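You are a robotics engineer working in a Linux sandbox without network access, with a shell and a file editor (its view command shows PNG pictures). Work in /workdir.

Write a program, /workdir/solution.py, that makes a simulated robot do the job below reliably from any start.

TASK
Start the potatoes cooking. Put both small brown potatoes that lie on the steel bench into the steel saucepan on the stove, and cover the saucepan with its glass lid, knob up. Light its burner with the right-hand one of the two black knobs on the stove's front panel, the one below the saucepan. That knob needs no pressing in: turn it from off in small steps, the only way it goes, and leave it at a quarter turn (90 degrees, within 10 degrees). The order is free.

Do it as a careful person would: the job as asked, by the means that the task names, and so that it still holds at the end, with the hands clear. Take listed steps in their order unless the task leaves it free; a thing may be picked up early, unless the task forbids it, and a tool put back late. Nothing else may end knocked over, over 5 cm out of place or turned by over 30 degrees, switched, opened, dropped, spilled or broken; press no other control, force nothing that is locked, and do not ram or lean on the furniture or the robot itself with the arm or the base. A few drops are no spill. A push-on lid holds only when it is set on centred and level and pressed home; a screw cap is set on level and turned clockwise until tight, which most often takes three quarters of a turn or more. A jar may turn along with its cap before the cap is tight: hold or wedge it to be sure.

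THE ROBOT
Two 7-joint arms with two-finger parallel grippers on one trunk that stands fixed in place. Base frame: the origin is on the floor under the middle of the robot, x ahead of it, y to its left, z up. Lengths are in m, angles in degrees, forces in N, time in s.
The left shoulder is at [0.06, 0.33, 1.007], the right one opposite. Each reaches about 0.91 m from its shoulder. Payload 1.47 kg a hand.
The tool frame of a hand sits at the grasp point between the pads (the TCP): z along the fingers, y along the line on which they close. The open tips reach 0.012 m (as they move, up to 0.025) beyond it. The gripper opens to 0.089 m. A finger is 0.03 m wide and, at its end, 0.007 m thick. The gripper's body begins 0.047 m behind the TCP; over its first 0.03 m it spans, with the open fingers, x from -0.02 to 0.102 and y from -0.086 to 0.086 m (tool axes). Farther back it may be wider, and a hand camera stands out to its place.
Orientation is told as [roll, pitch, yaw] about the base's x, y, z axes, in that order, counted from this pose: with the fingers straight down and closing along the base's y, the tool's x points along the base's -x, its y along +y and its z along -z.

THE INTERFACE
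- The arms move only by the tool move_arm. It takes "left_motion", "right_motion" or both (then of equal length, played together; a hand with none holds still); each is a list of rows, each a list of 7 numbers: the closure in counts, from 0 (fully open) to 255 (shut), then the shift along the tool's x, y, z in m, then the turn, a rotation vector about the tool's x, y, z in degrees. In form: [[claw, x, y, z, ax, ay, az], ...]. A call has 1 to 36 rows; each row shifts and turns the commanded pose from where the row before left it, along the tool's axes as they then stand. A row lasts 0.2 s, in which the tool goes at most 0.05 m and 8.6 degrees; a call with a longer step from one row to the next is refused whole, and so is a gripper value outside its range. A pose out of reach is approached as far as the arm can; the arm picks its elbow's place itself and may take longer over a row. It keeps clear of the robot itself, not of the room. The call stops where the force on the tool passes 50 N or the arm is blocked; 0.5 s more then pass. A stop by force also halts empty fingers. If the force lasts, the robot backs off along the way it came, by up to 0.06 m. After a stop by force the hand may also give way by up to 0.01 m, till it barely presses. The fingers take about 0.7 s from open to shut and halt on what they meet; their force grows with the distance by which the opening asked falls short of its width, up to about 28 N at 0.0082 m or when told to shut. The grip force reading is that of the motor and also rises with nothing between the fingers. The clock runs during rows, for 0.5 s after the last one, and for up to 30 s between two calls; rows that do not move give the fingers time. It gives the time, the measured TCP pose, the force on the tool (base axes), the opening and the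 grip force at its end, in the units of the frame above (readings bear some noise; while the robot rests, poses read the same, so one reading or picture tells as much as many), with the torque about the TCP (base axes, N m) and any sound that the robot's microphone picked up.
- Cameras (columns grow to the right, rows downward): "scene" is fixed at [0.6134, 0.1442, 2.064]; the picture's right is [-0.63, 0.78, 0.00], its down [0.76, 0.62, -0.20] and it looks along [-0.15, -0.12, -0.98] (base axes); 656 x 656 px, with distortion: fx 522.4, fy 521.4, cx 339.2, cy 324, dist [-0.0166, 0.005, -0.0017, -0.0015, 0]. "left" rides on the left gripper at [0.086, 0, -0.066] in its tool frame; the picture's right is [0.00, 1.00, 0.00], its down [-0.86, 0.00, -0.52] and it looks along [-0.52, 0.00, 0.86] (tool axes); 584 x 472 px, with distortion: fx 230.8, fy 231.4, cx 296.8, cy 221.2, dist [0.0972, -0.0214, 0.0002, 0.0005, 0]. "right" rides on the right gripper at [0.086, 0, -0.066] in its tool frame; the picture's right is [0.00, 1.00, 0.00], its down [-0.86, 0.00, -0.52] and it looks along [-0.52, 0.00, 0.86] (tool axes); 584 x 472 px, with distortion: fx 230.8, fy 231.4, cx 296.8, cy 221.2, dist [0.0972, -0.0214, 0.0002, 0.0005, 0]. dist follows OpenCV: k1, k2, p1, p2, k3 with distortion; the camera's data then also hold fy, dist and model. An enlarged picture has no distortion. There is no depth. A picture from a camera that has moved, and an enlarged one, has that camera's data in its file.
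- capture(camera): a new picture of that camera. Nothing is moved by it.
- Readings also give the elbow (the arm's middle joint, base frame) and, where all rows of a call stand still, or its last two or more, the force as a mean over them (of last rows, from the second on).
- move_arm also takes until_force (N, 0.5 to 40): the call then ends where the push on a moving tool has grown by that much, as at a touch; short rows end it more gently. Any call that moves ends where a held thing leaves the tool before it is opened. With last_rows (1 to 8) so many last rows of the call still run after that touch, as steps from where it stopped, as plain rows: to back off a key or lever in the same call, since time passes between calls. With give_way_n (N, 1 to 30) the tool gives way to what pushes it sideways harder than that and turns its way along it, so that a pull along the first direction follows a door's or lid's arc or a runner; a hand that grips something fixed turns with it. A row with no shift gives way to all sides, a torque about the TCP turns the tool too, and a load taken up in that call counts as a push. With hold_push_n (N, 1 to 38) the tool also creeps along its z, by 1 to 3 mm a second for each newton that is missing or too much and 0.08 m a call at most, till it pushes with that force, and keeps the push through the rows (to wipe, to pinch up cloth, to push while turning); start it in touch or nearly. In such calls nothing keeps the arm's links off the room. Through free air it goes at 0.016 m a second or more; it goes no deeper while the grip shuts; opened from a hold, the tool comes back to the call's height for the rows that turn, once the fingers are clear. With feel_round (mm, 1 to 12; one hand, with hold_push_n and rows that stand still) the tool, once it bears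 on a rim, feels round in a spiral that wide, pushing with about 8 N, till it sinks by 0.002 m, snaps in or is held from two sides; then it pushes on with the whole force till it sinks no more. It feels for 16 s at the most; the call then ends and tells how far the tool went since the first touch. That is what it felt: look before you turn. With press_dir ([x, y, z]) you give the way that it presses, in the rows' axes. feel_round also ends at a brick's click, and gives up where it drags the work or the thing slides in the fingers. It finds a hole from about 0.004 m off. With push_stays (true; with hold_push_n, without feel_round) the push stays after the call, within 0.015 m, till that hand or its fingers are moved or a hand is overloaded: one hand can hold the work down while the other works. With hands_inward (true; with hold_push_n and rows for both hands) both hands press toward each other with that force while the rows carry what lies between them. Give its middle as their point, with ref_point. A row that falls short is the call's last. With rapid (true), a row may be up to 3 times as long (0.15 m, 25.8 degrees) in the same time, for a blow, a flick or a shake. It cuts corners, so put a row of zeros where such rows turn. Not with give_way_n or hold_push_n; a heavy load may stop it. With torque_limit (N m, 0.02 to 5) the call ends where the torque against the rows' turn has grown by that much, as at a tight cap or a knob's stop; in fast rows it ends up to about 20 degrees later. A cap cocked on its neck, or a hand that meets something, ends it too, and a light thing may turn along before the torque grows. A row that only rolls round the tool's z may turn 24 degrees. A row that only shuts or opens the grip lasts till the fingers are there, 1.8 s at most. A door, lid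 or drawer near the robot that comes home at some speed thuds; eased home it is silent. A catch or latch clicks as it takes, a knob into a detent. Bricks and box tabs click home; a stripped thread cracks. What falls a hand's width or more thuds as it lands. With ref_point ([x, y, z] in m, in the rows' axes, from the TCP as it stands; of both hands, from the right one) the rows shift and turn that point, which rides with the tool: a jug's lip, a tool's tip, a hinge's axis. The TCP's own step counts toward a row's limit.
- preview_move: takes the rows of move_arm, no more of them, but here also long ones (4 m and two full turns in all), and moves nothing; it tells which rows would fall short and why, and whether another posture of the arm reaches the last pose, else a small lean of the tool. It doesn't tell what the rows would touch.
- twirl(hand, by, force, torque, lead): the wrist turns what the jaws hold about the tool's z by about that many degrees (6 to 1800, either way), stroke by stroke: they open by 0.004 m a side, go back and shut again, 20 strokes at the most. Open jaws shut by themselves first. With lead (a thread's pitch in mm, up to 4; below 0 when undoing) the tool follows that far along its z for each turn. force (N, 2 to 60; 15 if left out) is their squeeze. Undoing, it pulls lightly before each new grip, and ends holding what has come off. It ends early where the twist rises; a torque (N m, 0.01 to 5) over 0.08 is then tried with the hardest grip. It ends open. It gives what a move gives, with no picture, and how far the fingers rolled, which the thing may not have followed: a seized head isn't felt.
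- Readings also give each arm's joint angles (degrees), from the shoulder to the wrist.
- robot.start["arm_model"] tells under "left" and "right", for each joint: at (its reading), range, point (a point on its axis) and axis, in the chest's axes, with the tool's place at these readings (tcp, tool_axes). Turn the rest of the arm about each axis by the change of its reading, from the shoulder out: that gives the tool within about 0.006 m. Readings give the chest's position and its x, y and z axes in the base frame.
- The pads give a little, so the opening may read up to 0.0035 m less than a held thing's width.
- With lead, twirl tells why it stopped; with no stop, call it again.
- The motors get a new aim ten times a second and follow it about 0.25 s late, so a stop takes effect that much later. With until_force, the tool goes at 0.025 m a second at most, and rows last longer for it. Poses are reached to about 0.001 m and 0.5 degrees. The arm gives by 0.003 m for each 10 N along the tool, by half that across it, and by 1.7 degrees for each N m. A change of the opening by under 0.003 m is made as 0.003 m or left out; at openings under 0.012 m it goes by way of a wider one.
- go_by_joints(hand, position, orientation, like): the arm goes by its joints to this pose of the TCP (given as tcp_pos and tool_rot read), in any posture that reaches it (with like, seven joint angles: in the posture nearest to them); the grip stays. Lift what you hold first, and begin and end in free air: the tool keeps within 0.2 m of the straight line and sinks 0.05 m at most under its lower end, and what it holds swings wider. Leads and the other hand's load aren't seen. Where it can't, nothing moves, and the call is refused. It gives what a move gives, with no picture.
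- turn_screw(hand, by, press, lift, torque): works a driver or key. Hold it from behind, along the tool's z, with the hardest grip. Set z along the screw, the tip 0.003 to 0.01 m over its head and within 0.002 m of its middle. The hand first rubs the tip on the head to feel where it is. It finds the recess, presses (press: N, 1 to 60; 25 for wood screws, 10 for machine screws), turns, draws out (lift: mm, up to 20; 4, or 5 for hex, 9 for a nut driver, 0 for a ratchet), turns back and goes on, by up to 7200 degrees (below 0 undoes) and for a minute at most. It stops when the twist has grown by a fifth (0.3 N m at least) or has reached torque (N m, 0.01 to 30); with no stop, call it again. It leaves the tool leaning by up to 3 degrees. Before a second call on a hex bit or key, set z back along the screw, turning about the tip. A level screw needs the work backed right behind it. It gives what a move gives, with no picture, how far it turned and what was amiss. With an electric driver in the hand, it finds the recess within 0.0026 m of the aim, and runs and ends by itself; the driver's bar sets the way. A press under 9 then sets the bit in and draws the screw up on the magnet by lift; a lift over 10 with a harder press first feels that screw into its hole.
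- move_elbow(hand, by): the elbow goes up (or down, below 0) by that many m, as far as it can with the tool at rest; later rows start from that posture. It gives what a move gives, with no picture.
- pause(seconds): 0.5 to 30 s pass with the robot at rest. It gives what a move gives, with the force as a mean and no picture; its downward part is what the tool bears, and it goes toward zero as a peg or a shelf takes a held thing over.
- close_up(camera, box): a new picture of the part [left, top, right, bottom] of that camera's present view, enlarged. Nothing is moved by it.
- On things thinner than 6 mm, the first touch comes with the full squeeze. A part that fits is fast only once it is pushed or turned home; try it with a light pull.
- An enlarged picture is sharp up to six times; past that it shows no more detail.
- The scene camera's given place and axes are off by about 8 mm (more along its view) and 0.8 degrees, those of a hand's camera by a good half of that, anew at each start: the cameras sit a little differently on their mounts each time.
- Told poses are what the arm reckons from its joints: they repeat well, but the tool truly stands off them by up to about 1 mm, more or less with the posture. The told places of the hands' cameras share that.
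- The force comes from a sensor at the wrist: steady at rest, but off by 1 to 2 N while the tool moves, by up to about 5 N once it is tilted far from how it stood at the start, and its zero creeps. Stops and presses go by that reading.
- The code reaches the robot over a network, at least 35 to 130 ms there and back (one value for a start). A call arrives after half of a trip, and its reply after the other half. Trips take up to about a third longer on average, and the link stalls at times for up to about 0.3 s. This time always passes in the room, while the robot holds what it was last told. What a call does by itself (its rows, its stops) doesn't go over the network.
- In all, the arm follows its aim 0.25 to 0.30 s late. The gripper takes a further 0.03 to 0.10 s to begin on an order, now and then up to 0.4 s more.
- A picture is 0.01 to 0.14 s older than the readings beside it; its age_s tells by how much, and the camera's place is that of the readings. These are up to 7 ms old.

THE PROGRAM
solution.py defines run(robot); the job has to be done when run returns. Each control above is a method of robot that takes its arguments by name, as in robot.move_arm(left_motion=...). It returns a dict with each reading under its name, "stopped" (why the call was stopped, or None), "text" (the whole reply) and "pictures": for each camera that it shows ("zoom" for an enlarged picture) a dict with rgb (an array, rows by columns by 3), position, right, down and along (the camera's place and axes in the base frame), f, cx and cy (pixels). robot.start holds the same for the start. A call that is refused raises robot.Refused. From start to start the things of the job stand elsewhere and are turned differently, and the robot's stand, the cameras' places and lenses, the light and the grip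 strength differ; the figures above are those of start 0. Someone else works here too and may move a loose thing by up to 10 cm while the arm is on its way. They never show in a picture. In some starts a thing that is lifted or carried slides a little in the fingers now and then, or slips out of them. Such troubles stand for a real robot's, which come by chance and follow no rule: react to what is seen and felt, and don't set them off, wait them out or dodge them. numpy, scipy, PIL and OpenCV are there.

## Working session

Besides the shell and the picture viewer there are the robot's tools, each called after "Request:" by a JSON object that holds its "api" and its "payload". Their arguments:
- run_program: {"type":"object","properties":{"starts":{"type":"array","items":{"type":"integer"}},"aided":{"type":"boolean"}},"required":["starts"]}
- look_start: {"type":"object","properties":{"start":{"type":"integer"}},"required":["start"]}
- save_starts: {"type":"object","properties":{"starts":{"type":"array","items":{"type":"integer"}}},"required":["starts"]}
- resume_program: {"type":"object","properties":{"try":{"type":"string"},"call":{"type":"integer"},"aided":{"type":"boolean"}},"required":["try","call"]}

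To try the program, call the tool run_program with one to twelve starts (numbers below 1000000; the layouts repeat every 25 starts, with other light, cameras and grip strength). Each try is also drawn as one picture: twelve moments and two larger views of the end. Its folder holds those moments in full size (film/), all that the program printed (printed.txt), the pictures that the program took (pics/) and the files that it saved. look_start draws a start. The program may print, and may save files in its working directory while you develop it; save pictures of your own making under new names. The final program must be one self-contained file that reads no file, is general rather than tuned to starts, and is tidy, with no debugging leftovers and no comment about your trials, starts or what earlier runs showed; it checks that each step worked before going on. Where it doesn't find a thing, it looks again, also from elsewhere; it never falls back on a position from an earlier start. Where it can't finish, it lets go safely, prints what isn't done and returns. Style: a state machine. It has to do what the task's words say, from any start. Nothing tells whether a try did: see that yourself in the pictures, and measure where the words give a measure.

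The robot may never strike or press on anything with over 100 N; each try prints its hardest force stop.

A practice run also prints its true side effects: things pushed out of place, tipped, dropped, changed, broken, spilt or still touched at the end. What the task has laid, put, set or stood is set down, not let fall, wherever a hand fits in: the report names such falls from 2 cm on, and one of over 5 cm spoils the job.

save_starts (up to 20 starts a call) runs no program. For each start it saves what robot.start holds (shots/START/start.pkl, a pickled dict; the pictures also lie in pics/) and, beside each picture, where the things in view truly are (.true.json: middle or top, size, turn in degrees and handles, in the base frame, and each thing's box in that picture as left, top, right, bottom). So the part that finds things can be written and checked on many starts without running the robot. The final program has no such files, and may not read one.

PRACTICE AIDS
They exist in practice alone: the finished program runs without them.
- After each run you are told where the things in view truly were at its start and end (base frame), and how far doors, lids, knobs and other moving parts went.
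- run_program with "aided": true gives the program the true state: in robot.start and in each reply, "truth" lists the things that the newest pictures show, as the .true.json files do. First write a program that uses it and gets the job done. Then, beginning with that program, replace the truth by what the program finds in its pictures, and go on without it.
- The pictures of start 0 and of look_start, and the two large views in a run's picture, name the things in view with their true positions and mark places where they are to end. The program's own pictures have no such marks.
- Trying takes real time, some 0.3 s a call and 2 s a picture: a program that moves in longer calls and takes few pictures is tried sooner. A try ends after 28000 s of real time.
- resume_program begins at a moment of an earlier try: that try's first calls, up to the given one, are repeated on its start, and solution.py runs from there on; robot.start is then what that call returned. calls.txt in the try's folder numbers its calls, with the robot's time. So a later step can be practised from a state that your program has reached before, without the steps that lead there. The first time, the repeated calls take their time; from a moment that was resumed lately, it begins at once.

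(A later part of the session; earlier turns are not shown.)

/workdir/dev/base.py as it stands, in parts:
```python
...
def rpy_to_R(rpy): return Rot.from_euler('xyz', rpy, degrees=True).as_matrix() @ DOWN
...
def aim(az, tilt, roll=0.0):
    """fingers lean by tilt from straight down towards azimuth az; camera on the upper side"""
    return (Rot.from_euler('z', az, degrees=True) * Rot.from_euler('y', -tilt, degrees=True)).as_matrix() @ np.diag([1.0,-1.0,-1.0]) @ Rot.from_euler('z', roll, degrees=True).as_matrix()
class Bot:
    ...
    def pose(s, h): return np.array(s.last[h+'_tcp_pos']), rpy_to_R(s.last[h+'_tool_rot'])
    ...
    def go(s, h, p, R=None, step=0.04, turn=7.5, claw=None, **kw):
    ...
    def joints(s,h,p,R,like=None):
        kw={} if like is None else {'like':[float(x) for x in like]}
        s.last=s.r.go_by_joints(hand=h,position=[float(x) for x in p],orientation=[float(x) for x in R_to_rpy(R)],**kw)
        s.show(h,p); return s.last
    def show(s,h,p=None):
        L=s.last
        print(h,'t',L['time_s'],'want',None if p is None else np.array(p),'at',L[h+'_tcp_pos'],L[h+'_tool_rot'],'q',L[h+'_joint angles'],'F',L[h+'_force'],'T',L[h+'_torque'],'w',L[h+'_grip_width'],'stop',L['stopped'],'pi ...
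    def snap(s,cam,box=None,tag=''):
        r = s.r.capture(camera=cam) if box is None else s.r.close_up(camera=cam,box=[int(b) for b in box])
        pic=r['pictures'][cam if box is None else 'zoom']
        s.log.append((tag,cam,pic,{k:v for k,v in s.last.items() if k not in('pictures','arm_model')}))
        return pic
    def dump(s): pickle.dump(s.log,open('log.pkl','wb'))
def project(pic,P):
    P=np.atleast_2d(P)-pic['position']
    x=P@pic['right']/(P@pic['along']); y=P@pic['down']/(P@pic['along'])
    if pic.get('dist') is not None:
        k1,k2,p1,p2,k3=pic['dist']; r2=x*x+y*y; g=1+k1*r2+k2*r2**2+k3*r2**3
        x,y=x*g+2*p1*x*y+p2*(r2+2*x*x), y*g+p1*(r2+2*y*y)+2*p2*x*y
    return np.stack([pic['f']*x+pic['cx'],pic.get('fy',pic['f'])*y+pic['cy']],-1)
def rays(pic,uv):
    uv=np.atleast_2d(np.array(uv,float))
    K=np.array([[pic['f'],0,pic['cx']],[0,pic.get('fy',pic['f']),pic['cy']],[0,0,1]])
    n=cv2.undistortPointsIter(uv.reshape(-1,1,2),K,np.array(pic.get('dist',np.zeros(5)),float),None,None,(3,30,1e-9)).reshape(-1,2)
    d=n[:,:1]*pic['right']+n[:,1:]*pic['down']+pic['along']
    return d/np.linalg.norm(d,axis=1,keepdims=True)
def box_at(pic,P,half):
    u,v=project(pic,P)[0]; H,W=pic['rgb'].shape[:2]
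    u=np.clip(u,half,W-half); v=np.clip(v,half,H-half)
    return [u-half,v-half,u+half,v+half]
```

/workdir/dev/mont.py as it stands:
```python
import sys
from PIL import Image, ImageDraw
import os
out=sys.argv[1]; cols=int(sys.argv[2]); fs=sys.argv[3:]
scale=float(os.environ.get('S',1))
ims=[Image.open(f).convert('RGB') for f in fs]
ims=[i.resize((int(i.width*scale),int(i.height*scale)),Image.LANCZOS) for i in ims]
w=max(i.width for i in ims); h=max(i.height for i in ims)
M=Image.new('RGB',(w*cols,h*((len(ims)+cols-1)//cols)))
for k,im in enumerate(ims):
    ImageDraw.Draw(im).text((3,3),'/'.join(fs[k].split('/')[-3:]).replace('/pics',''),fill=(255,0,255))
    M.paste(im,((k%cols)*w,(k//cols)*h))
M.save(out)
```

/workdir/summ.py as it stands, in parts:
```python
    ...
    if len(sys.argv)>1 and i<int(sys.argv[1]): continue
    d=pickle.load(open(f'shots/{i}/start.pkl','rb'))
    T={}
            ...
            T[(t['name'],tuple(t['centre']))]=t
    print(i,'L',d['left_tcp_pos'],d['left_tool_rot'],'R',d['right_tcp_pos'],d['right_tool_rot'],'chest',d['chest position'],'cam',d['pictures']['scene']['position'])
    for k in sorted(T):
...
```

Request:
{"api": "run_program", "payload": {"starts": [3], "aided": true}}

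```text
start 3: the program ran to its end; ended at 32 s after 23 calls; force stops 0; side effects: none; picture: runs/004_start3/film.png
truly, at the start (base frame, m): new potato middle [0.424, -0.046, 0.796], turned -142.0 degrees; saucepan middle [0.702, -0.124, 0.967], turned -125.0 degrees; new potato middle [0.48, -0.381, 0.796], turned 124.0 degrees; saucepan lid middle [0.44, 0.254, 0.809], turned -100.0 degrees; right knob of the stove middle [0.575, 0.0, 0.832], turned to 0.0 degrees (shut 0.0, open 160.0)
truly, at the end (base frame, m): new potato middle [0.424, -0.046, 0.796], turned -142.0 degrees; saucepan middle [0.702, -0.124, 0.967], turned -125.0 degrees; new potato middle [0.48, -0.381, 0.796], turned 124.0 degrees; saucepan lid middle [0.44, 0.254, 0.809], turned -100.0 degrees; right knob of the stove middle [0.575, 0.0, 0.832], turned to 0.0 degrees (shut 0.0, open 160.0); wooden wok spatula middle [0.696, 0.239, 0.998], turned -106.0 degrees; sliver of ginger middle [0.712, 0.264, 0.93], turned -64.0 degrees; left knob of the stove middle [0.575, 0.29, 0.832], turned to 0.0 degrees (shut 0.0, open 160.0); chip of garlic middle [0.602, -0.329, 0.797], turned 166.0 degrees; chip of garlic middle [0.599, -0.349, 0.794], turned -61.0 degrees; chip of garlic middle [0.608, -0.334, 0.792], turned -139.0 degrees; chip of garlic middle [0.603, -0.366, 0.794], turned -31.0 degrees; piece of spring onion middle [0.615, -0.339, 0.797], turned 53.0 degrees; piece of spring onion middle [0.613, -0.33, 0.793], turned 148.0 degrees; white bowl with a dark rim middle [0.63, -0.35, 0.81], turned -90.0 degrees; piece of spring onion middle [0.615, -0.356, 0.796], turned -26.0 degrees
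truly, parts that move: right knob of the stove turns from 0 (shut) to 160 (open) degrees: 0 at the start, 0 to 0 on the way, 0 at the end; left knob of the stove turns from 0 (shut) to 160 (open) degrees: 0 at the start, 0 to 0 on the way, 0 at the end
7.2] F [0.1, 0.1, -0.1] T [-0.01, 0.0, 0.01] w 0.0888 stop None pics []
left t 8.7 want [0.45 0.17 1.15] at [0.4499, 0.1704, 1.1496] [-179.5, 80.3, -89.5] q [-3.2, -5.5, -11.8, 133.5, 87.6, 107.1, -127.1] F [1.4, -0.9, 1.6] T [0.21, -0.06, -0.21] w 0.0888 stop None pics []
right t 12.2 want [ 0.45 -0.12  1.1 ] at [0.4499, -0.1198, 1.0999] [-0.1, -0.1, 89.7] q [13.3, -6.9, 13.8, 102.5, 1.7, 84.2, 117.3] F [-0.1, -0.2, 0.0] T [0.02, -0.02, 0.0] w 0.0888 stop None pics []
right t 13.1 want [ 0.45 -0.12  1.1 ] at [0.4502, -0.12, 1.0999] [0.0, -0.1, 89.7] q [13.3, -6.9, 13.8, 102.4, 1.7, 84.2, 117.2] F [0.0, -0.2, -0.1] T [0.04, -0.01, 0.0] w 0.0109 stop None pics []
right t 13.9 want [ 0.45 -0.12  1.1 ] at [0.4502, -0.12, 1.0998] [0.0, -0.1, 90.2] q [13.4, -6.9, 13.8, 102.4, 1.7, 84.1, 116.6] F [0.0, -0.4, 0.0] T [0.05, -0.01, -0.01] w 0.0099 stop None pics []
right t 15.3 want [ 0.45 -0.12  1.1 ] at [0.4502, -0.12, 1.0999] [0.0, -0.1, 90.2] q [13.4, -6.9, 13.8, 102.4, 1.7, 84.1, 116.7] F [0.0, -0.4, 0.1] T [0.05, -0.01, -0.01] w 0.0439 stop None pics []
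right t 16.1 want [ 0.45 -0.12  1.1 ] at [0.449, -0.1204, 1.1007] [-0.4, 0.3, 89.7] q [13.4, -7.1, 14.0, 102.6, 1.3, 84.2, 117.4] F [-0.2, 0.5, -0.4] T [-0.06, -0.03, 0.01] w 0.0439 stop None pics []
right t 19.5 want [ 0.4 -0.3  1.1] at [0.4014, -0.3, 1.0993] [0.1, 29.5, -179.5] q [20.9, -51.4, -9.5, 145.8, -16.3, 56.9, 18.1] F [0.0, -0.1, -0.8] T [0.0, -0.07, 0.0] w 0.0888 stop None pics []
right t 22.9 want [ 0.4  -0.3   1.15] at [0.3997, -0.2989, 1.1511] [-179.8, 69.6, 15.2] q [46.4, -107.1, -73.9, 172.2, -173.6, 22.2, 89.3] F [-0.5, 1.0, -1.1] T [0.09, -0.13, -0.1] w 0.0888 stop None pics []
right t 25.6 want [ 0.4  -0.1   1.15] at [0.4011, -0.1014, 1.1493] [179.2, 70.2, 23.8] q [91.7, -74.2, -57.1, 171.2, -172.9, 66.2, 111.9] F [-0.8, 0.4, -0.7] T [0.06, -0.07, -0.09] w 0.0888 stop None pics []
right t 27.7 want [ 0.45 -0.12  0.93] at [0.4493, -0.1196, 0.9304] [-178.4, 79.9, 16.9] q [144.6, -20.1, -110.1, 168.8, -166.3, 101.4, 160.7] F [-0.4, 0.8, -0.6] T [0.04, -0.1, -0.09] w 0.0888 stop None pics []
right t 30.0 want [ 0.45 -0.12  1.1 ] at [0.4501, -0.1193, 1.0997] [0.5, 60.0, -164.4] q [79.8, -51.7, -37.7, 149.9, -90.1, 46.1, 78.4] F [-0.4, 0.3, -0.6] T [-0.02, -0.14, -0.04] w 0.0888 stop None pics []
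right t 32.3 want [ 0.4 -0.3  1.1] at [0.3998, -0.2995, 1.099] [-0.1, 29.8, 179.5] q [69.4, -68.2, -32.1, 142.0, -52.9, 81.6, 49.9] F [-0.1, 0.1, -0.4] T [-0.01, -0.04, -0.01] w 0.0888 stop None pics []
```

```bash
cd /workdir/runs/004_start3/pics; ls *.png; python3 ../../../dev/mont.py ../../../v/a.png 3 $(ls *.png | grep -v ^000)
```

```text
000_left.png
000_right.png
000_scene.png
005_left.png
006_zoom.png
009_zoom.png
012_zoom.png
015_zoom.png
019_right.png
022_right.png
024_right.png
025_zoom.png
```

View /workdir/v/a.png

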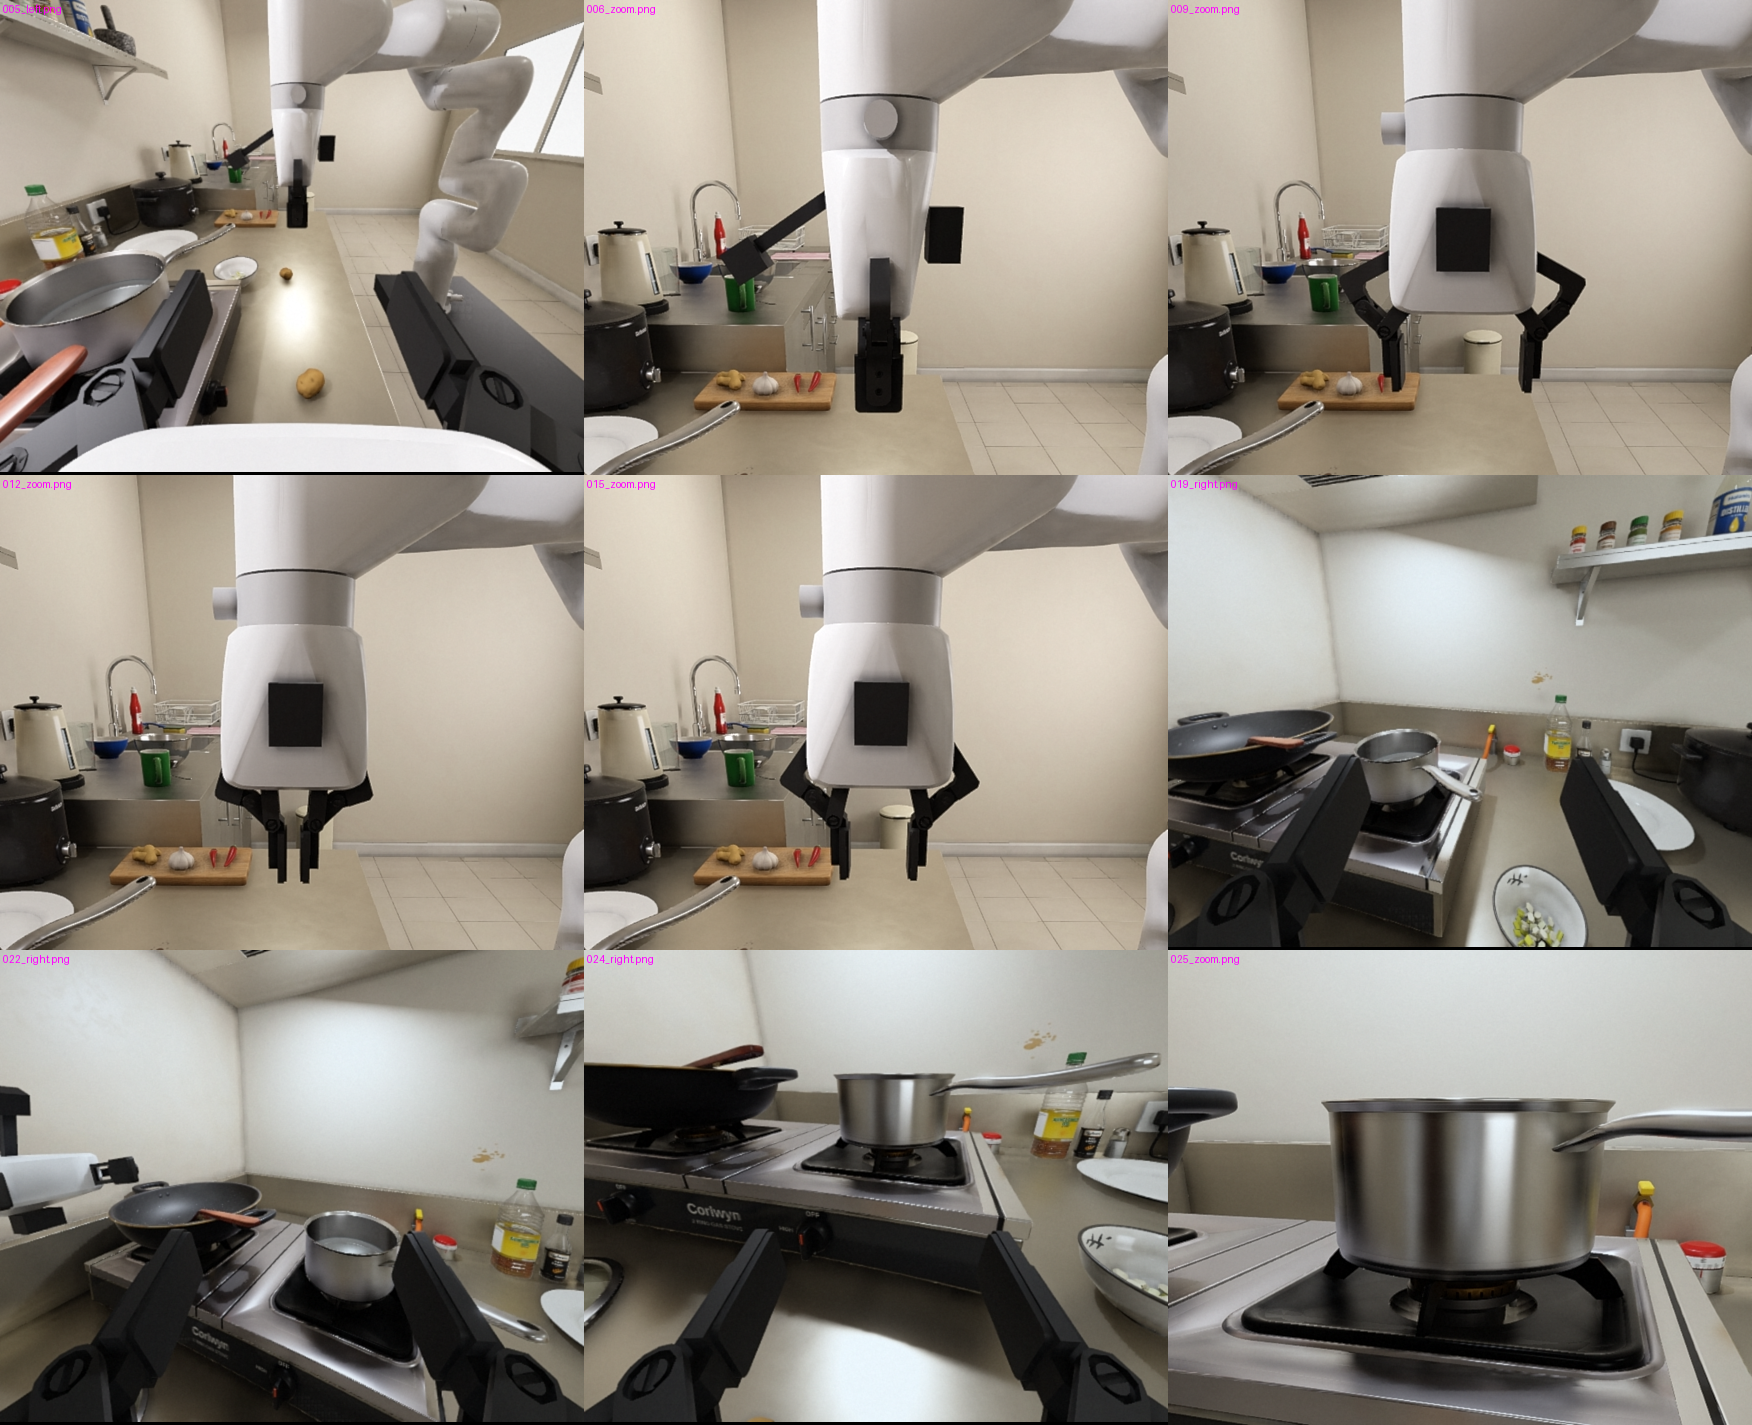

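```bash
cd /workdir; cat > dev/m1.py <<'E'
exec(open('dev/base.py').read())
from PIL import Image
L=pickle.load(open('runs/004_start3/log.pkl','rb'))
def rect(pic,o,a,b,ra,rb,res):
    A=np.arange(ra[0],ra[1],res);B=np.arange(rb[0],rb[1],res)
    P=o+A[None,:,None]*a+B[:,None,None]*b
    uv=project(pic,P.reshape(-1,3)).reshape(len(B),len(A),2).astype(np.float32)
    im=cv2.remap(np.ascontiguousarray(pic['rgb']),uv[...,0],uv[...,1],cv2.INTER_CUBIC)
    for x in np.arange(np.ceil(ra[0]/.02)*.02,ra[1],.02):
        u=int((x-ra[0])/res); cv2.line(im,(u,0),(u,im.shape[0]),(0,200,255),1); cv2.putText(im,'%d'%round(x*1000),(u+1,10),0,.35,(255,0,0))
    for x in np.arange(np.ceil(rb[0]/.02)*.02,rb[1],.02):
        u=int((x-rb[0])/res); cv2.line(im,(0,u),(im.shape[1],u),(0,200,255),1); cv2.putText(im,'%d'%round(x*1000),(1,u-1),0,.35,(255,0,0))
    return im
if __name__=='__main__':
  ims=[]
  for i,ax in [(1,0),(2,1),(3,1),(4,1)]:
    tag,cam,pic,st=L[i]
    p=np.array(st['right_tcp_pos']);R=rpy_to_R(st['right_tool_rot'])
    ims.append(rect(pic,p,R[:,ax],R[:,2],(-0.1,0.125),(-0.24,0.04),0.0005))
  Image.fromarray(np.hstack(ims)).save('v/a.png')
  M=pickle.load(open('runs/003_start3/log.pkl','rb'))
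  def tri(obs):
    A=np.zeros((3,3));b=np.zeros(3)
    for pic,uv in obs:
        d=rays(pic,uv)[0];Q=np.eye(3)-np.outer(d,d);A+=Q;b+=Q@pic['position']
    return np.linalg.solve(A,b)
  print([(t,c) for t,c,_,_ in M]); print([(t,c) for t,c,_,_ in L])
  print('spatula tip',tri([(L[7][2],(760-584,1051-950)),(M[4][2],(196*1.0186,722*1.0186-656)),(L[6][2],(258,1222-950))]))
  print('pan handle tip',tri([(L[7][2],(1158-584,1058-950)),(M[4][2],(522*1.0186,866*1.0186-656)),(L[6][2],(544,1338-950))]))
  print('room corner (hood level)',tri([(L[5][2],(1320-1168,533-475)),(L[6][2],(240,1005-950))]))
  def sc(i,off):
    d=pickle.load(open(f'shots/{i}/start.pkl','rb')); p=dict(d['pictures']['scene']); p['position']=p['position']-np.array(off); return p
  print('lamp knob',tri([(sc(1,[0,-.05,0]),(1272-656,415)),(sc(2,[-.05,0,0]),(1802-1312,112)),(sc(11,[0,-.05,0]),(1360-1312,1248-656))]))
  p=sc(2,[-.05,0,0])
  for uv in [(1366-1312,300),(1335-1312,300),(1500-1312,438),(1800-1312,124)]:
    d=rays(p,uv)[0]
    print(uv,[ (p['position']+d*(z-p['position'][2])/d[2]) for z in (0.78,0.9,1.5)])
E
python3 dev/m1.py
```

```text
[('', 'right'), ('', 'right'), ('', 'right'), ('', 'right'), ('', 'right'), ('', 'right'), ('', 'scene'), ('', 'left'), ('', 'left'), ('', 'scene'), ('', 'scene')]
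[('side', 'left'), ('side', 'left'), ('back open', 'left'), ('back shut', 'left'), ('back half', 'left'), ('room', 'right'), ('room', 'right'), ('pan side', 'right'), ('pan side', 'right')]
spatula tip [0.6543 0.0915 1.0348]
pan handle tip [ 0.6042 -0.272   1.0115]
room corner (hood level) [1.247  0.549  1.6875]
lamp knob [ 0.7096 -0.1307  1.7215]
(54, 300) [array([0.6074, 0.64  , 0.78  ]), array([0.6051, 0.577 , 0.9   ]), array([0.5935, 0.2622, 1.5   ])]
(23, 300) [array([0.6073, 0.7149, 0.78  ]), array([0.605 , 0.6449, 0.9   ]), array([0.5934, 0.2948, 1.5   ])]
(188, 438) [array([0.2691, 0.319 , 0.78  ]), array([0.2986, 0.2862, 0.9   ]), array([0.4459, 0.1222, 1.5   ])]
(488, 124) [array([ 1.0374, -0.4151,  0.78  ]), array([ 0.9947, -0.379 ,  0.9   ]), array([ 0.781, -0.198,  1.5  ])]
```

View /workdir/v/a.png

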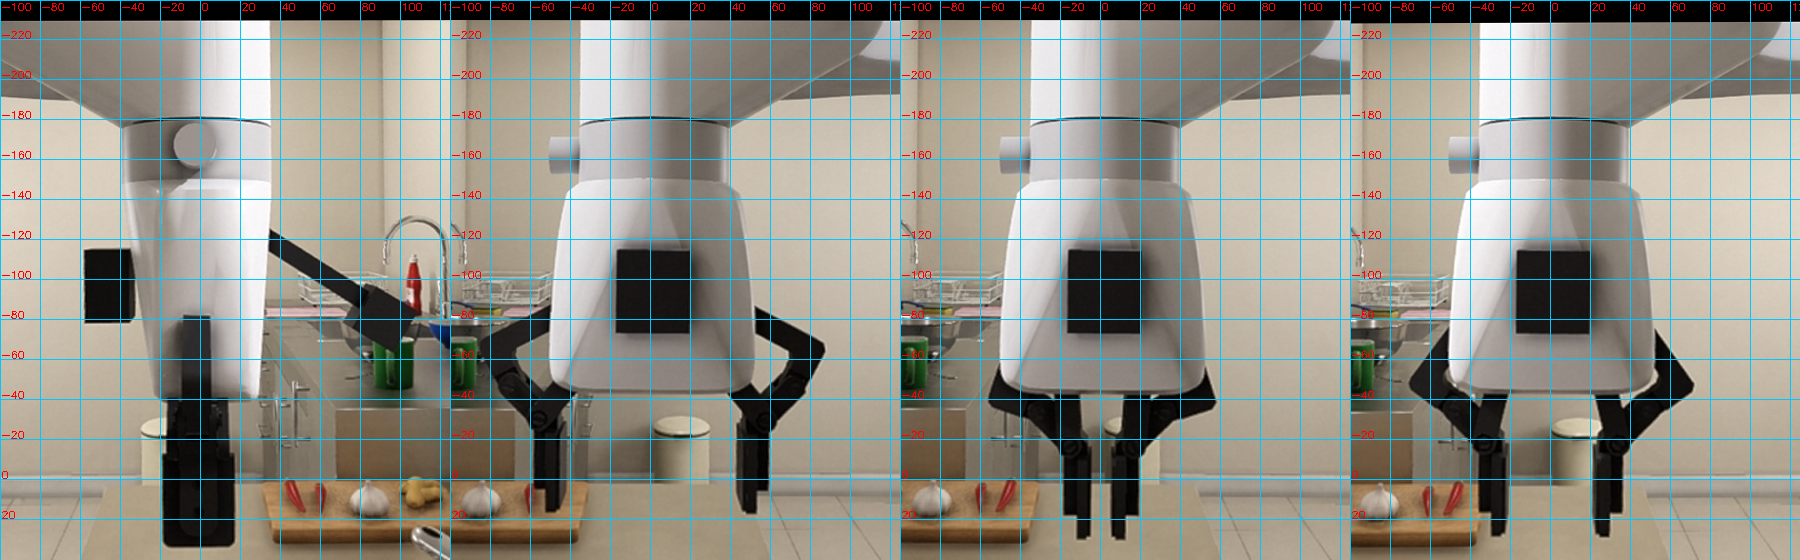

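```bash
cd /workdir; cat > dev/kin.py <<'E'
class Chain:
    def __init__(s, model, chest):
        s.at=np.radians(model['at']); s.lim=np.radians(model['range']); s.pt=np.array(model['point'])+chest
        s.ax=np.array(model['axis']); s.ax/=np.linalg.norm(s.ax,axis=1,keepdims=True)
        s.tcp=np.array(model['tcp'])+chest; s.R0=Rot.from_matrix(np.array(model['tool_axes']).T).as_matrix()
        s.K=np.array([[[0,-a[2],a[1]],[a[2],0,-a[0]],[-a[1],a[0],0]] for a in s.ax]); s.K2=s.K@s.K
    def fk(s,q):
        R=np.eye(3); t=np.zeros(3); P=[];A=[]
        for i in range(7):
            P.append(R@s.pt[i]+t); A.append(R@s.ax[i])
            d=q[i]-s.at[i]; Q=np.eye(3)+np.sin(d)*s.K[i]+(1-np.cos(d))*s.K2[i]
            t=t+R@(s.pt[i]-Q@s.pt[i]); R=R@Q
        return R@s.tcp+t, R@s.R0, np.array(P), np.array(A)
    def ik(s,q,p,R,it=30,w=0.3,lam=1e-4,pref=None,kp=0.1):
        q=q.copy()
        for _ in range(it):
            p0,R0,P,A=s.fk(q)
            e=np.r_[p-p0,w*Rot.from_matrix(R@R0.T).as_rotvec()]
            if np.linalg.norm(e)<2e-4 and pref is None: break
            J=np.vstack([np.cross(A,p0-P).T,w*A.T])
            Ji=J.T@np.linalg.inv(J@J.T+lam*np.eye(6))
            dq=Ji@e
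            if pref is not None: dq+=kp*(np.eye(7)-Ji@J)@(pref-q)
            q=np.clip(q+dq*min(1,0.3/np.abs(dq).max()),s.lim[:,0],s.lim[:,1])
        p0,R0,P,A=s.fk(q)
        return q,np.linalg.norm(np.r_[p-p0,w*Rot.from_matrix(R@R0.T).as_rotvec()])
    def follow(s,q,p,R,step=0.02):
        p0,R0,_,_=s.fk(q); rv=Rot.from_matrix(R0.T@R).as_rotvec()
        n=int(max(np.linalg.norm(p-p0)/step,np.linalg.norm(rv)/0.06))+1; Q=[];E=[]
        for k in range(1,n+1):
            q,e=s.ik(q,p0+(p-p0)*k/n,R0@Rot.from_rotvec(rv*k/n).as_matrix()); Q.append(q);E.append(e)
        return np.array(Q),np.array(E)
E
cat > dev/m2.py <<'E'
exec(open('dev/base.py').read()); exec(open('dev/kin.py').read())
import re
d=pickle.load(open('shots/3/start.pkl','rb'))
C={h:Chain(d['arm_model'][h],np.array(d['chest position'])) for h in('left','right')}
for run in ['003_start3','004_start3']:
  prev={h:np.radians(d[h+'_joint angles']) for h in C}
  for l in open(f'runs/{run}/printed.txt'):
    m=re.match(r'(left|right) t .* at (\[.*?\]) (\[.*?\]) q (\[.*?\])',l)
    if not m: continue
    h=m[1];p=np.array(eval(m[2]));R=rpy_to_R(eval(m[3]));q=np.radians(eval(m[4]))
    p0,R0,P,A=C[h].fk(q)
    Q,E=C[h].follow(prev[h],p,R)
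    print(h,'fkerr %.4f'%np.linalg.norm(p0-p),np.degrees(q).round(),np.degrees(Q[-1]).round(),'%.4f'%E.max(),'elbow',P[3].round(2),C[h].fk(Q[-1])[2][3].round(2),'wrist',P[4].round(2))
    prev[h]=q
for q4 in range(0,190,15):
    q=np.zeros(7);q[3]=np.radians(q4);P=C['right'].fk(q)[2];print(q4,np.linalg.norm(P[4]-P[0]).round(3),end='; ')
print(C['right'].fk(np.zeros(7)));print(C['left'].fk(np.zeros(7)))
E
python3 dev/m2.py
```

```text
left fkerr 0.0004 [  30.  -32.  -18.  105.  -10.  105. -168.] [  30.  -32.  -18.  105.   -9.  105. -168.] 0.0000 elbow [-0.03  0.4   1.28] [-0.03  0.4   1.28] wrist [0.28 0.35 1.45]
right fkerr 0.0005 [-17. -64.  53. 152.  53.  38.  -8.] [ -5. -53.  44. 154.  31.  28.   7.] 0.0002 elbow [-0.17 -0.22  1.16] [-0.15 -0.28  1.21] wrist [ 0.17 -0.13  1.17]
right fkerr 0.0002 [-58. -66. 122. 131.  86. -25.   4.] [-60. -65. 124. 131.  85. -27.   4.] 0.0002 elbow [-0.05 -0.07  1.1 ] [-0.04 -0.07  1.11] wrist [ 0.22 -0.01  0.88]
right fkerr 0.0001 [-112.  -50.  124.  145.  -28.  -86.   38.] [-111.  -52.  122.  145.  -28.  -87.   40.] 0.0001 elbow [ 0.19 -0.12  1.17] [ 0.19 -0.11  1.17] wrist [ 0.36 -0.28  0.91]
right fkerr 0.0005 [ -47.  -45.   45.  128. -110.  -45.  128.] [ -41.  -40.   43.  127. -117.  -39.  133.] 0.0002 elbow [-0.03 -0.17  1.24] [-0.04 -0.2   1.26] wrist [ 0.31 -0.22  1.29]
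right fkerr 0.0010 [-113.  -37.  100.   85. -105.  -44.  130.] [-114.  -36.  102.   85. -106.  -43.  130.] 0.0000 elbow [ 0.18 -0.18  1.23] [ 0.18 -0.19  1.24] wrist [ 0.53 -0.21  1.28]
right fkerr 0.0004 [ -57.  -41.   26.  125. -124.  -68.  118.] [ -57.  -41.   27.  125. -124.  -69.  118.] 0.0000 elbow [-0.01 -0.19  1.26] [-0.01 -0.18  1.26] wrist [ 0.28 -0.36  1.35]
left fkerr 0.0004 [-52. -72.  36. 156.  52.  62. -32.] [ 175. -109.   -4.  128.   -2.  178. -175.] 0.1290 elbow [-0.08  0.1   1.14] [0.35 0.35 0.96] wrist [0.22 0.28 1.21]
left fkerr 0.0003 [ 33. -36.  12. 170. -62.  44. 115.] [ -15. -105.   89.  168.   72.   58.   25.] 0.0000 elbow [-0.06  0.39  1.27] [-0.2   0.21  0.93] wrist [0.18 0.21 1.09]
left fkerr 0.0004 [  30.  -32.  -18.  105.  -10.  105. -168.] [  30.  -32.  -18.  105.   -9.  105. -168.] 0.0000 elbow [-0.03  0.4   1.28] [-0.03  0.4   1.28] wrist [0.28 0.35 1.45]
right fkerr 0.0006 [ 18.  -7.   9. 102.   1.  84.  27.] [ 23.  -7.   5. 102.   1.  84.  28.] 0.0000 elbow [ 0.07 -0.32  1.3 ] [ 0.08 -0.32  1.3 ] wrist [ 0.38 -0.16  1.35]
left fkerr 0.0005 [  -3.   -6.  -12.  134.   88.  107. -127.] [  25.   -7.  -39.  134.   86.  104. -127.] 0.0000 elbow [0.08 0.34 1.3 ] [0.08 0.36 1.3 ] wrist [0.39 0.42 1.15]
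right fkerr 0.0006 [ 13.  -7.  14. 102.   2.  84. 117.] [ 14.  -7.  13. 103.   2.  84. 117.] 0.0000 elbow [ 0.07 -0.31  1.3 ] [ 0.07 -0.31  1.3 ] wrist [ 0.38 -0.15  1.35]
right fkerr 0.0006 [ 13.  -7.  14. 102.   2.  84. 117.] [ 13.  -7.  14. 102.   2.  84. 117.] 0.0000 elbow [ 0.07 -0.31  1.3 ] [ 0.07 -0.31  1.3 ] wrist [ 0.38 -0.15  1.35]
right fkerr 0.0010 [ 13.  -7.  14. 102.   2.  84. 117.] [ 13.  -7.  14. 102.   2.  84. 117.] 0.0000 elbow [ 0.07 -0.31  1.3 ] [ 0.07 -0.31  1.3 ] wrist [ 0.38 -0.15  1.35]
right fkerr 0.0010 [ 13.  -7.  14. 102.   2.  84. 117.] [ 13.  -7.  14. 102.   2.  84. 117.] 0.0000 elbow [ 0.07 -0.31  1.3 ] [ 0.07 -0.31  1.3 ] wrist [ 0.38 -0.15  1.35]
right fkerr 0.0004 [ 13.  -7.  14. 103.   1.  84. 117.] [ 13.  -7.  14. 103.   1.  84. 117.] 0.0000 elbow [ 0.07 -0.31  1.3 ] [ 0.07 -0.31  1.3 ] wrist [ 0.38 -0.15  1.35]
right fkerr 0.0004 [ 21. -51. -10. 146. -16.  57.  18.] [ 25. -52. -12. 146. -20.  58.  21.] 0.0002 elbow [-0.12 -0.41  1.23] [-0.12 -0.42  1.23] wrist [ 0.22 -0.32  1.28]
right fkerr 0.0002 [  46. -107.  -74.  172. -174.   22.   89.] [ -2. -14.  -9. 179. -25. -95.   5.] 0.0241 elbow [-0.1  -0.57  0.93] [ 0.04 -0.34  1.3 ] wrist [ 0.2  -0.43  1.06]
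right fkerr 0.0002 [  92.  -74.  -57.  171. -173.   66.  112.] [  95.  -80.  -61.  171. -175.   67.  106.] 0.0102 elbow [ 0.11 -0.6   1.11] [ 0.13 -0.61  1.08] wrist [ 0.21 -0.27  1.09]
right fkerr 0.0002 [ 145.  -20. -110.  169. -166.  101.  161.] [ 147.  -18. -111.  169. -165.  101.  163.] 0.0023 elbow [ 0.18 -0.36  1.28] [ 0.18 -0.35  1.28] wrist [ 0.21 -0.21  0.96]
right fkerr 0.0004 [ 80. -52. -38. 150. -90.  46.  78.] [ 81. -52. -38. 150. -90.  47.  78.] 0.0001 elbow [ 0.06 -0.54  1.22] [ 0.06 -0.54  1.22] wrist [ 0.26 -0.25  1.21]
right fkerr 0.0002 [ 69. -68. -32. 142. -53.  82.  50.] [ 69. -68. -32. 142. -52.  81.  50.] 0.0000 elbow [-0.   -0.58  1.16] [-0.01 -0.58  1.16] wrist [ 0.23 -0.36  1.29]
0 0.636; 15 0.647; 30 0.648; 45 0.637; 60 0.615; 75 0.583; 90 0.542; 105 0.491; 120 0.431; 135 0.365; 150 0.293; 165 0.217; 180 0.139; (array([-0.0411, -0.3298,  1.8893]), array([[-1.    ,  0.    ,  0.0001],
       [-0.    , -1.    , -0.    ],
       [ 0.0001, -0.    ,  1.    ]]), array([[ 0.06  , -0.3299,  1.007 ],
       [ 0.06  , -0.3299,  1.007 ],
       [ 0.06  , -0.3299,  1.3   ],
       [ 0.1125, -0.3299,  1.3   ],
       [ 0.035 , -0.3299,  1.6425],
       [ 0.035 , -0.3299,  1.6425],
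       [-0.0411, -0.3299,  1.7395]]), array([[ 0.    ,  0.    ,  1.    ],
       [ 0.0001,  1.    ,  0.    ],
       [ 0.    , -0.    ,  1.    ],
       [ 0.0001,  1.    , -0.    ],
       [ 0.    , -0.    ,  1.    ],
       [-0.    ,  1.    ,  0.    ],
       [ 0.0001, -0.    ,  1.    ]]))
(array([-0.041 ,  0.3301,  1.8893]), array([[-1.    ,  0.0001,  0.0001],
       [-0.0001, -1.    ,  0.    ],
       [ 0.0001,  0.    ,  1.    ]]), array([[ 0.06  ,  0.3301,  1.007 ],
       [ 0.06  ,  0.3301,  1.007 ],
       [ 0.06  ,  0.3301,  1.3   ],
       [ 0.1125,  0.3301,  1.3   ],
       [ 0.035 ,  0.3301,  1.6425],
       [ 0.035 ,  0.3301,  1.6425],
       [-0.0409,  0.3301,  1.7395]]), array([[ 0.    ,  0.    , -1.    ],
       [ 0.    ,  1.    ,  0.    ],
       [-0.    ,  0.    , -1.    ],
       [ 0.0001,  1.    , -0.    ],
       [-0.0001, -0.    , -1.    ],
       [-0.0001,  1.    , -0.    ],
       [-0.0001, -0.    , -1.    ]]))
```

```bash
cd /workdir; cat > dev/e3.py <<'E'
def run(robot):
    b=Bot(robot)
    T={t['name']:t for t in robot.start['truth']}
    knob=np.array(T['right knob of the stove']['centre']); lid=np.array(T['saucepan lid']['centre'])
    pan=knob+[0.175,-0.056,0.17]
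    def look(h,P,half,tag):
        p,R=b.pose(h)
        pic=dict(robot.start['pictures'][h]); pic['position']=p+R@[0.086,0,-0.066]; pic['right']=R[:,1]; pic['down']=R@[-0.856,0,-0.517]; pic['along']=R@[-0.517,0,0.856]
        b.snap(h,box_at(pic,np.array(P),half),tag=tag)
    b.go('left',[0.35,0.33,1.2])
    b.joints('right',[0.45,-0.15,1.05],aim(20,30),like=[20,-20,0,120,0,60,0])
    b.snap('right',tag='fing')
    b.snap('right',[60,260,260,440],tag='fingL'); b.snap('right',[335,260,535,440],tag='fingR')
    b.go('right',knob+[-0.10,0,0.06],aim(0,70)); look('right',knob,50,'knob')
    b.go('right',knob+[-0.05,0,0.025],aim(0,70)); look('right',knob,60,'knob')
    b.go('right',knob+[-0.08,0,0.05],aim(0,70,-60)); look('right',knob,50,'knob')
    b.go('right',knob+[-0.08,0.0,0.05],aim(0,70,60)); look('right',knob,50,'knob')
    b.go('right',knob+[-0.06,-0.02,0.05],aim(15,40,0)); look('right',knob,50,'knob')
    b.go('right',knob+[-0.1,-0.1,0.05],aim(50,70,0)); look('right',knob,50,'knob')
    b.go('right',[0.42,-0.03,0.85],aim(85,75,-90)); look('right',lid,70,'lid')
    b.go('right',[0.42,-0.03,0.87],aim(85,90,-90)); look('right',lid,70,'lid')
    b.go('right',[0.42,0.1,0.92],aim(70,60,0)); look('right',lid,100,'lid')
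    b.go('right',[0.42,0.05,1.1],aim(60,100,0)); b.snap('right',tag='wall')
    b.go('right',[0.45,-0.1,1.1],aim(20,60,0)); look('right',pan,90,'pan')
    b.go('right',pan+[-0.08,-0.04,0.10],aim(20,50)); look('right',pan,130,'pan')
    b.go('right',pan+[-0.08,-0.04,0.12],aim(20,50,80)); look('right',pan,130,'pan')
    b.go('right',[0.45,-0.15,1.1],aim(20,30))
    b.dump()
E
cat dev/base.py dev/e3.py > solution.py
```

```text
(no output)
```

Request:
{"api": "run_program", "payload": {"starts": [3], "aided": true}}

```text
start 3: the program ran to its end; ended at 44 s after 32 calls; force stops 0; side effects: none; picture: runs/005_start3/film.png
truly, at the start (base frame, m): new potato middle [0.424, -0.046, 0.796], turned -142.0 degrees; saucepan middle [0.702, -0.124, 0.967], turned -125.0 degrees; new potato middle [0.48, -0.381, 0.796], turned 124.0 degrees; saucepan lid middle [0.44, 0.254, 0.809], turned -100.0 degrees; right knob of the stove middle [0.575, 0.0, 0.832], turned to 0.0 degrees (shut 0.0, open 160.0)
truly, at the end (base frame, m): new potato middle [0.441, -0.025, 0.796], turned -135.0 degrees; saucepan middle [0.702, -0.124, 0.967], turned -125.0 degrees; new potato middle [0.48, -0.381, 0.796], turned 124.0 degrees; saucepan lid middle [0.44, 0.254, 0.809], turned -100.0 degrees; right knob of the stove middle [0.575, 0.0, 0.832], turned to 0.0 degrees (shut 0.0, open 160.0); right pan support middle [0.75, -0.056, 0.898], turned -90.0 degrees; chip of garlic middle [0.602, -0.329, 0.797], turned 166.0 degrees; piece of spring onion middle [0.613, -0.33, 0.793], turned 148.0 degrees; piece of spring onion middle [0.623, -0.323, 0.792], turned -64.0 degrees; piece of spring onion middle [0.615, -0.339, 0.797], turned 53.0 degrees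; chip of garlic middle [0.599, -0.349, 0.794], turned -61.0 degrees; piece of spring onion middle [0.633, -0.322, 0.792], turned 40.0 degrees; white bowl with a dark rim middle [0.63, -0.35, 0.81], turned -90.0 degrees; chip of garlic middle [0.607, -0.352, 0.79], turned -94.0 degrees; piece of spring onion middle [0.63, -0.333, 0.79], turned -114.0 degrees; piece of spring onion middle [0.641, -0.325, 0.792], turned 47.0 degrees
truly, parts that move: right knob of the stove turns from 0 (shut) to 160 (open) degrees: 0 at the start, 0 to 0 on the way, 0 at the end; left knob of the stove turns from 0 (shut) to 160 (open) degrees: 0 at the start, 0 to 0 on the way, 0 at the end
-63.2, -16.1, 84.4] F [-0.5, 0.3, -0.6] T [-0.02, -0.12, -0.03] w 0.0888 stop None pics []
right t 16.3 want [0.495 0.    0.882] at [0.4949, -0.0001, 0.8815] [-67.3, 28.1, 101.0] q [-53.0, -73.6, 102.5, 142.9, 0.0, -13.1, 144.7] F [-0.3, 0.3, -0.8] T [-0.02, -0.16, -0.04] w 0.0888 stop None pics []
right t 20.0 want [ 0.515 -0.02   0.882] at [0.5154, -0.0194, 0.8817] [0.2, 39.9, -164.9] q [-98.8, -14.7, 127.7, 132.4, -66.1, 0.5, 84.7] F [-0.2, 0.2, -0.3] T [-0.04, -0.08, -0.02] w 0.0888 stop None pics []
right t 22.3 want [ 0.475 -0.1    0.882] at [0.475, -0.1008, 0.8814] [-0.4, 69.9, -130.2] q [-117.8, -50.1, 124.3, 148.4, -36.6, -94.4, 31.6] F [-0.8, 0.6, -0.6] T [0.04, -0.11, -0.13] w 0.0888 stop None pics []
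right t 25.9 want [ 0.42 -0.03  0.85] at [0.4197, -0.0301, 0.852] [75.3, -0.5, -5.0] q [-145.0, -50.4, 152.8, 129.5, -68.4, -93.3, -79.7] F [-2.0, -0.5, 5.1] T [-0.11, -0.01, -0.16] w 0.0881 stop None pics []
right t 27.1 want [ 0.42 -0.03  0.87] at [0.4224, -0.0326, 0.8628] [82.1, -0.7, -5.0] q [-154.2, -51.3, 162.2, 128.0, -70.4, -94.4, -84.0] F [-1.0, 0.2, 2.0] T [-0.04, -0.01, -0.1] w 0.0888 stop stopped in row 2 (right hand): the arm was blocked (hand on something outside); the commanded pose is now the measured one pics []
right t 30.6 want [0.42 0.1  0.92] at [0.4213, 0.1003, 0.9199] [-0.3, 60.4, -110.6] q [-122.0, -22.7, 151.5, 135.4, -53.6, -50.6, 30.4] F [-0.5, 0.1, -0.3] T [0.03, -0.07, -0.05] w 0.0888 stop None pics []
right t 32.6 want [0.42 0.05 1.1 ] at [0.4192, 0.0504, 1.1002] [177.2, 80.2, 57.8] q [-117.0, -15.9, 149.2, 145.6, -25.3, -84.8, 15.8] F [-1.1, 0.3, 0.2] T [0.0, 0.02, -0.15] w 0.0888 stop None pics []
right t 35.1 want [ 0.45 -0.1   1.1 ] at [0.4498, -0.0997, 1.0994] [-1.1, 59.9, -161.1] q [-113.8, 22.8, 170.6, 137.8, 103.0, -34.8, -87.7] F [-0.4, 0.3, -0.5] T [0.01, -0.13, -0.05] w 0.0888 stop None pics []
right t 37.8 want [ 0.67  -0.096  1.102] at [0.6698, -0.096, 1.1016] [0.5, 49.9, -159.8] q [-16.9, 40.3, 76.6, 74.5, 109.1, -53.2, -137.0] F [-0.2, 0.2, -0.7] T [0.0, -0.12, -0.03] w 0.0888 stop None pics []
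right t 40.7 want [ 0.67  -0.096  1.122] at [0.6702, -0.0964, 1.1224] [-49.8, 7.6, 116.4] q [-12.1, 35.8, 66.7, 68.0, 121.1, -51.2, -64.9] F [0.0, 0.5, -0.6] T [-0.02, -0.1, -0.06] w 0.0888 stop None pics []
right t 43.6 want [ 0.45 -0.15  1.1 ] at [0.449, -0.1512, 1.1011] [0.4, 29.9, -159.8] q [-57.3, 30.7, 116.7, 104.8, 131.2, -68.9, -133.0] F [-0.5, -0.2, -0.2] T [0.03, -0.08, -0.01] w 0.0888 stop None pics []
```

```bash
cd /workdir/runs/005_start3/pics; ls *.png | wc -l; S=0.8 python3 ../../../dev/mont.py ../../../v/a.png 4 $(ls *.png | grep -v ^000)
```

```text
19
```

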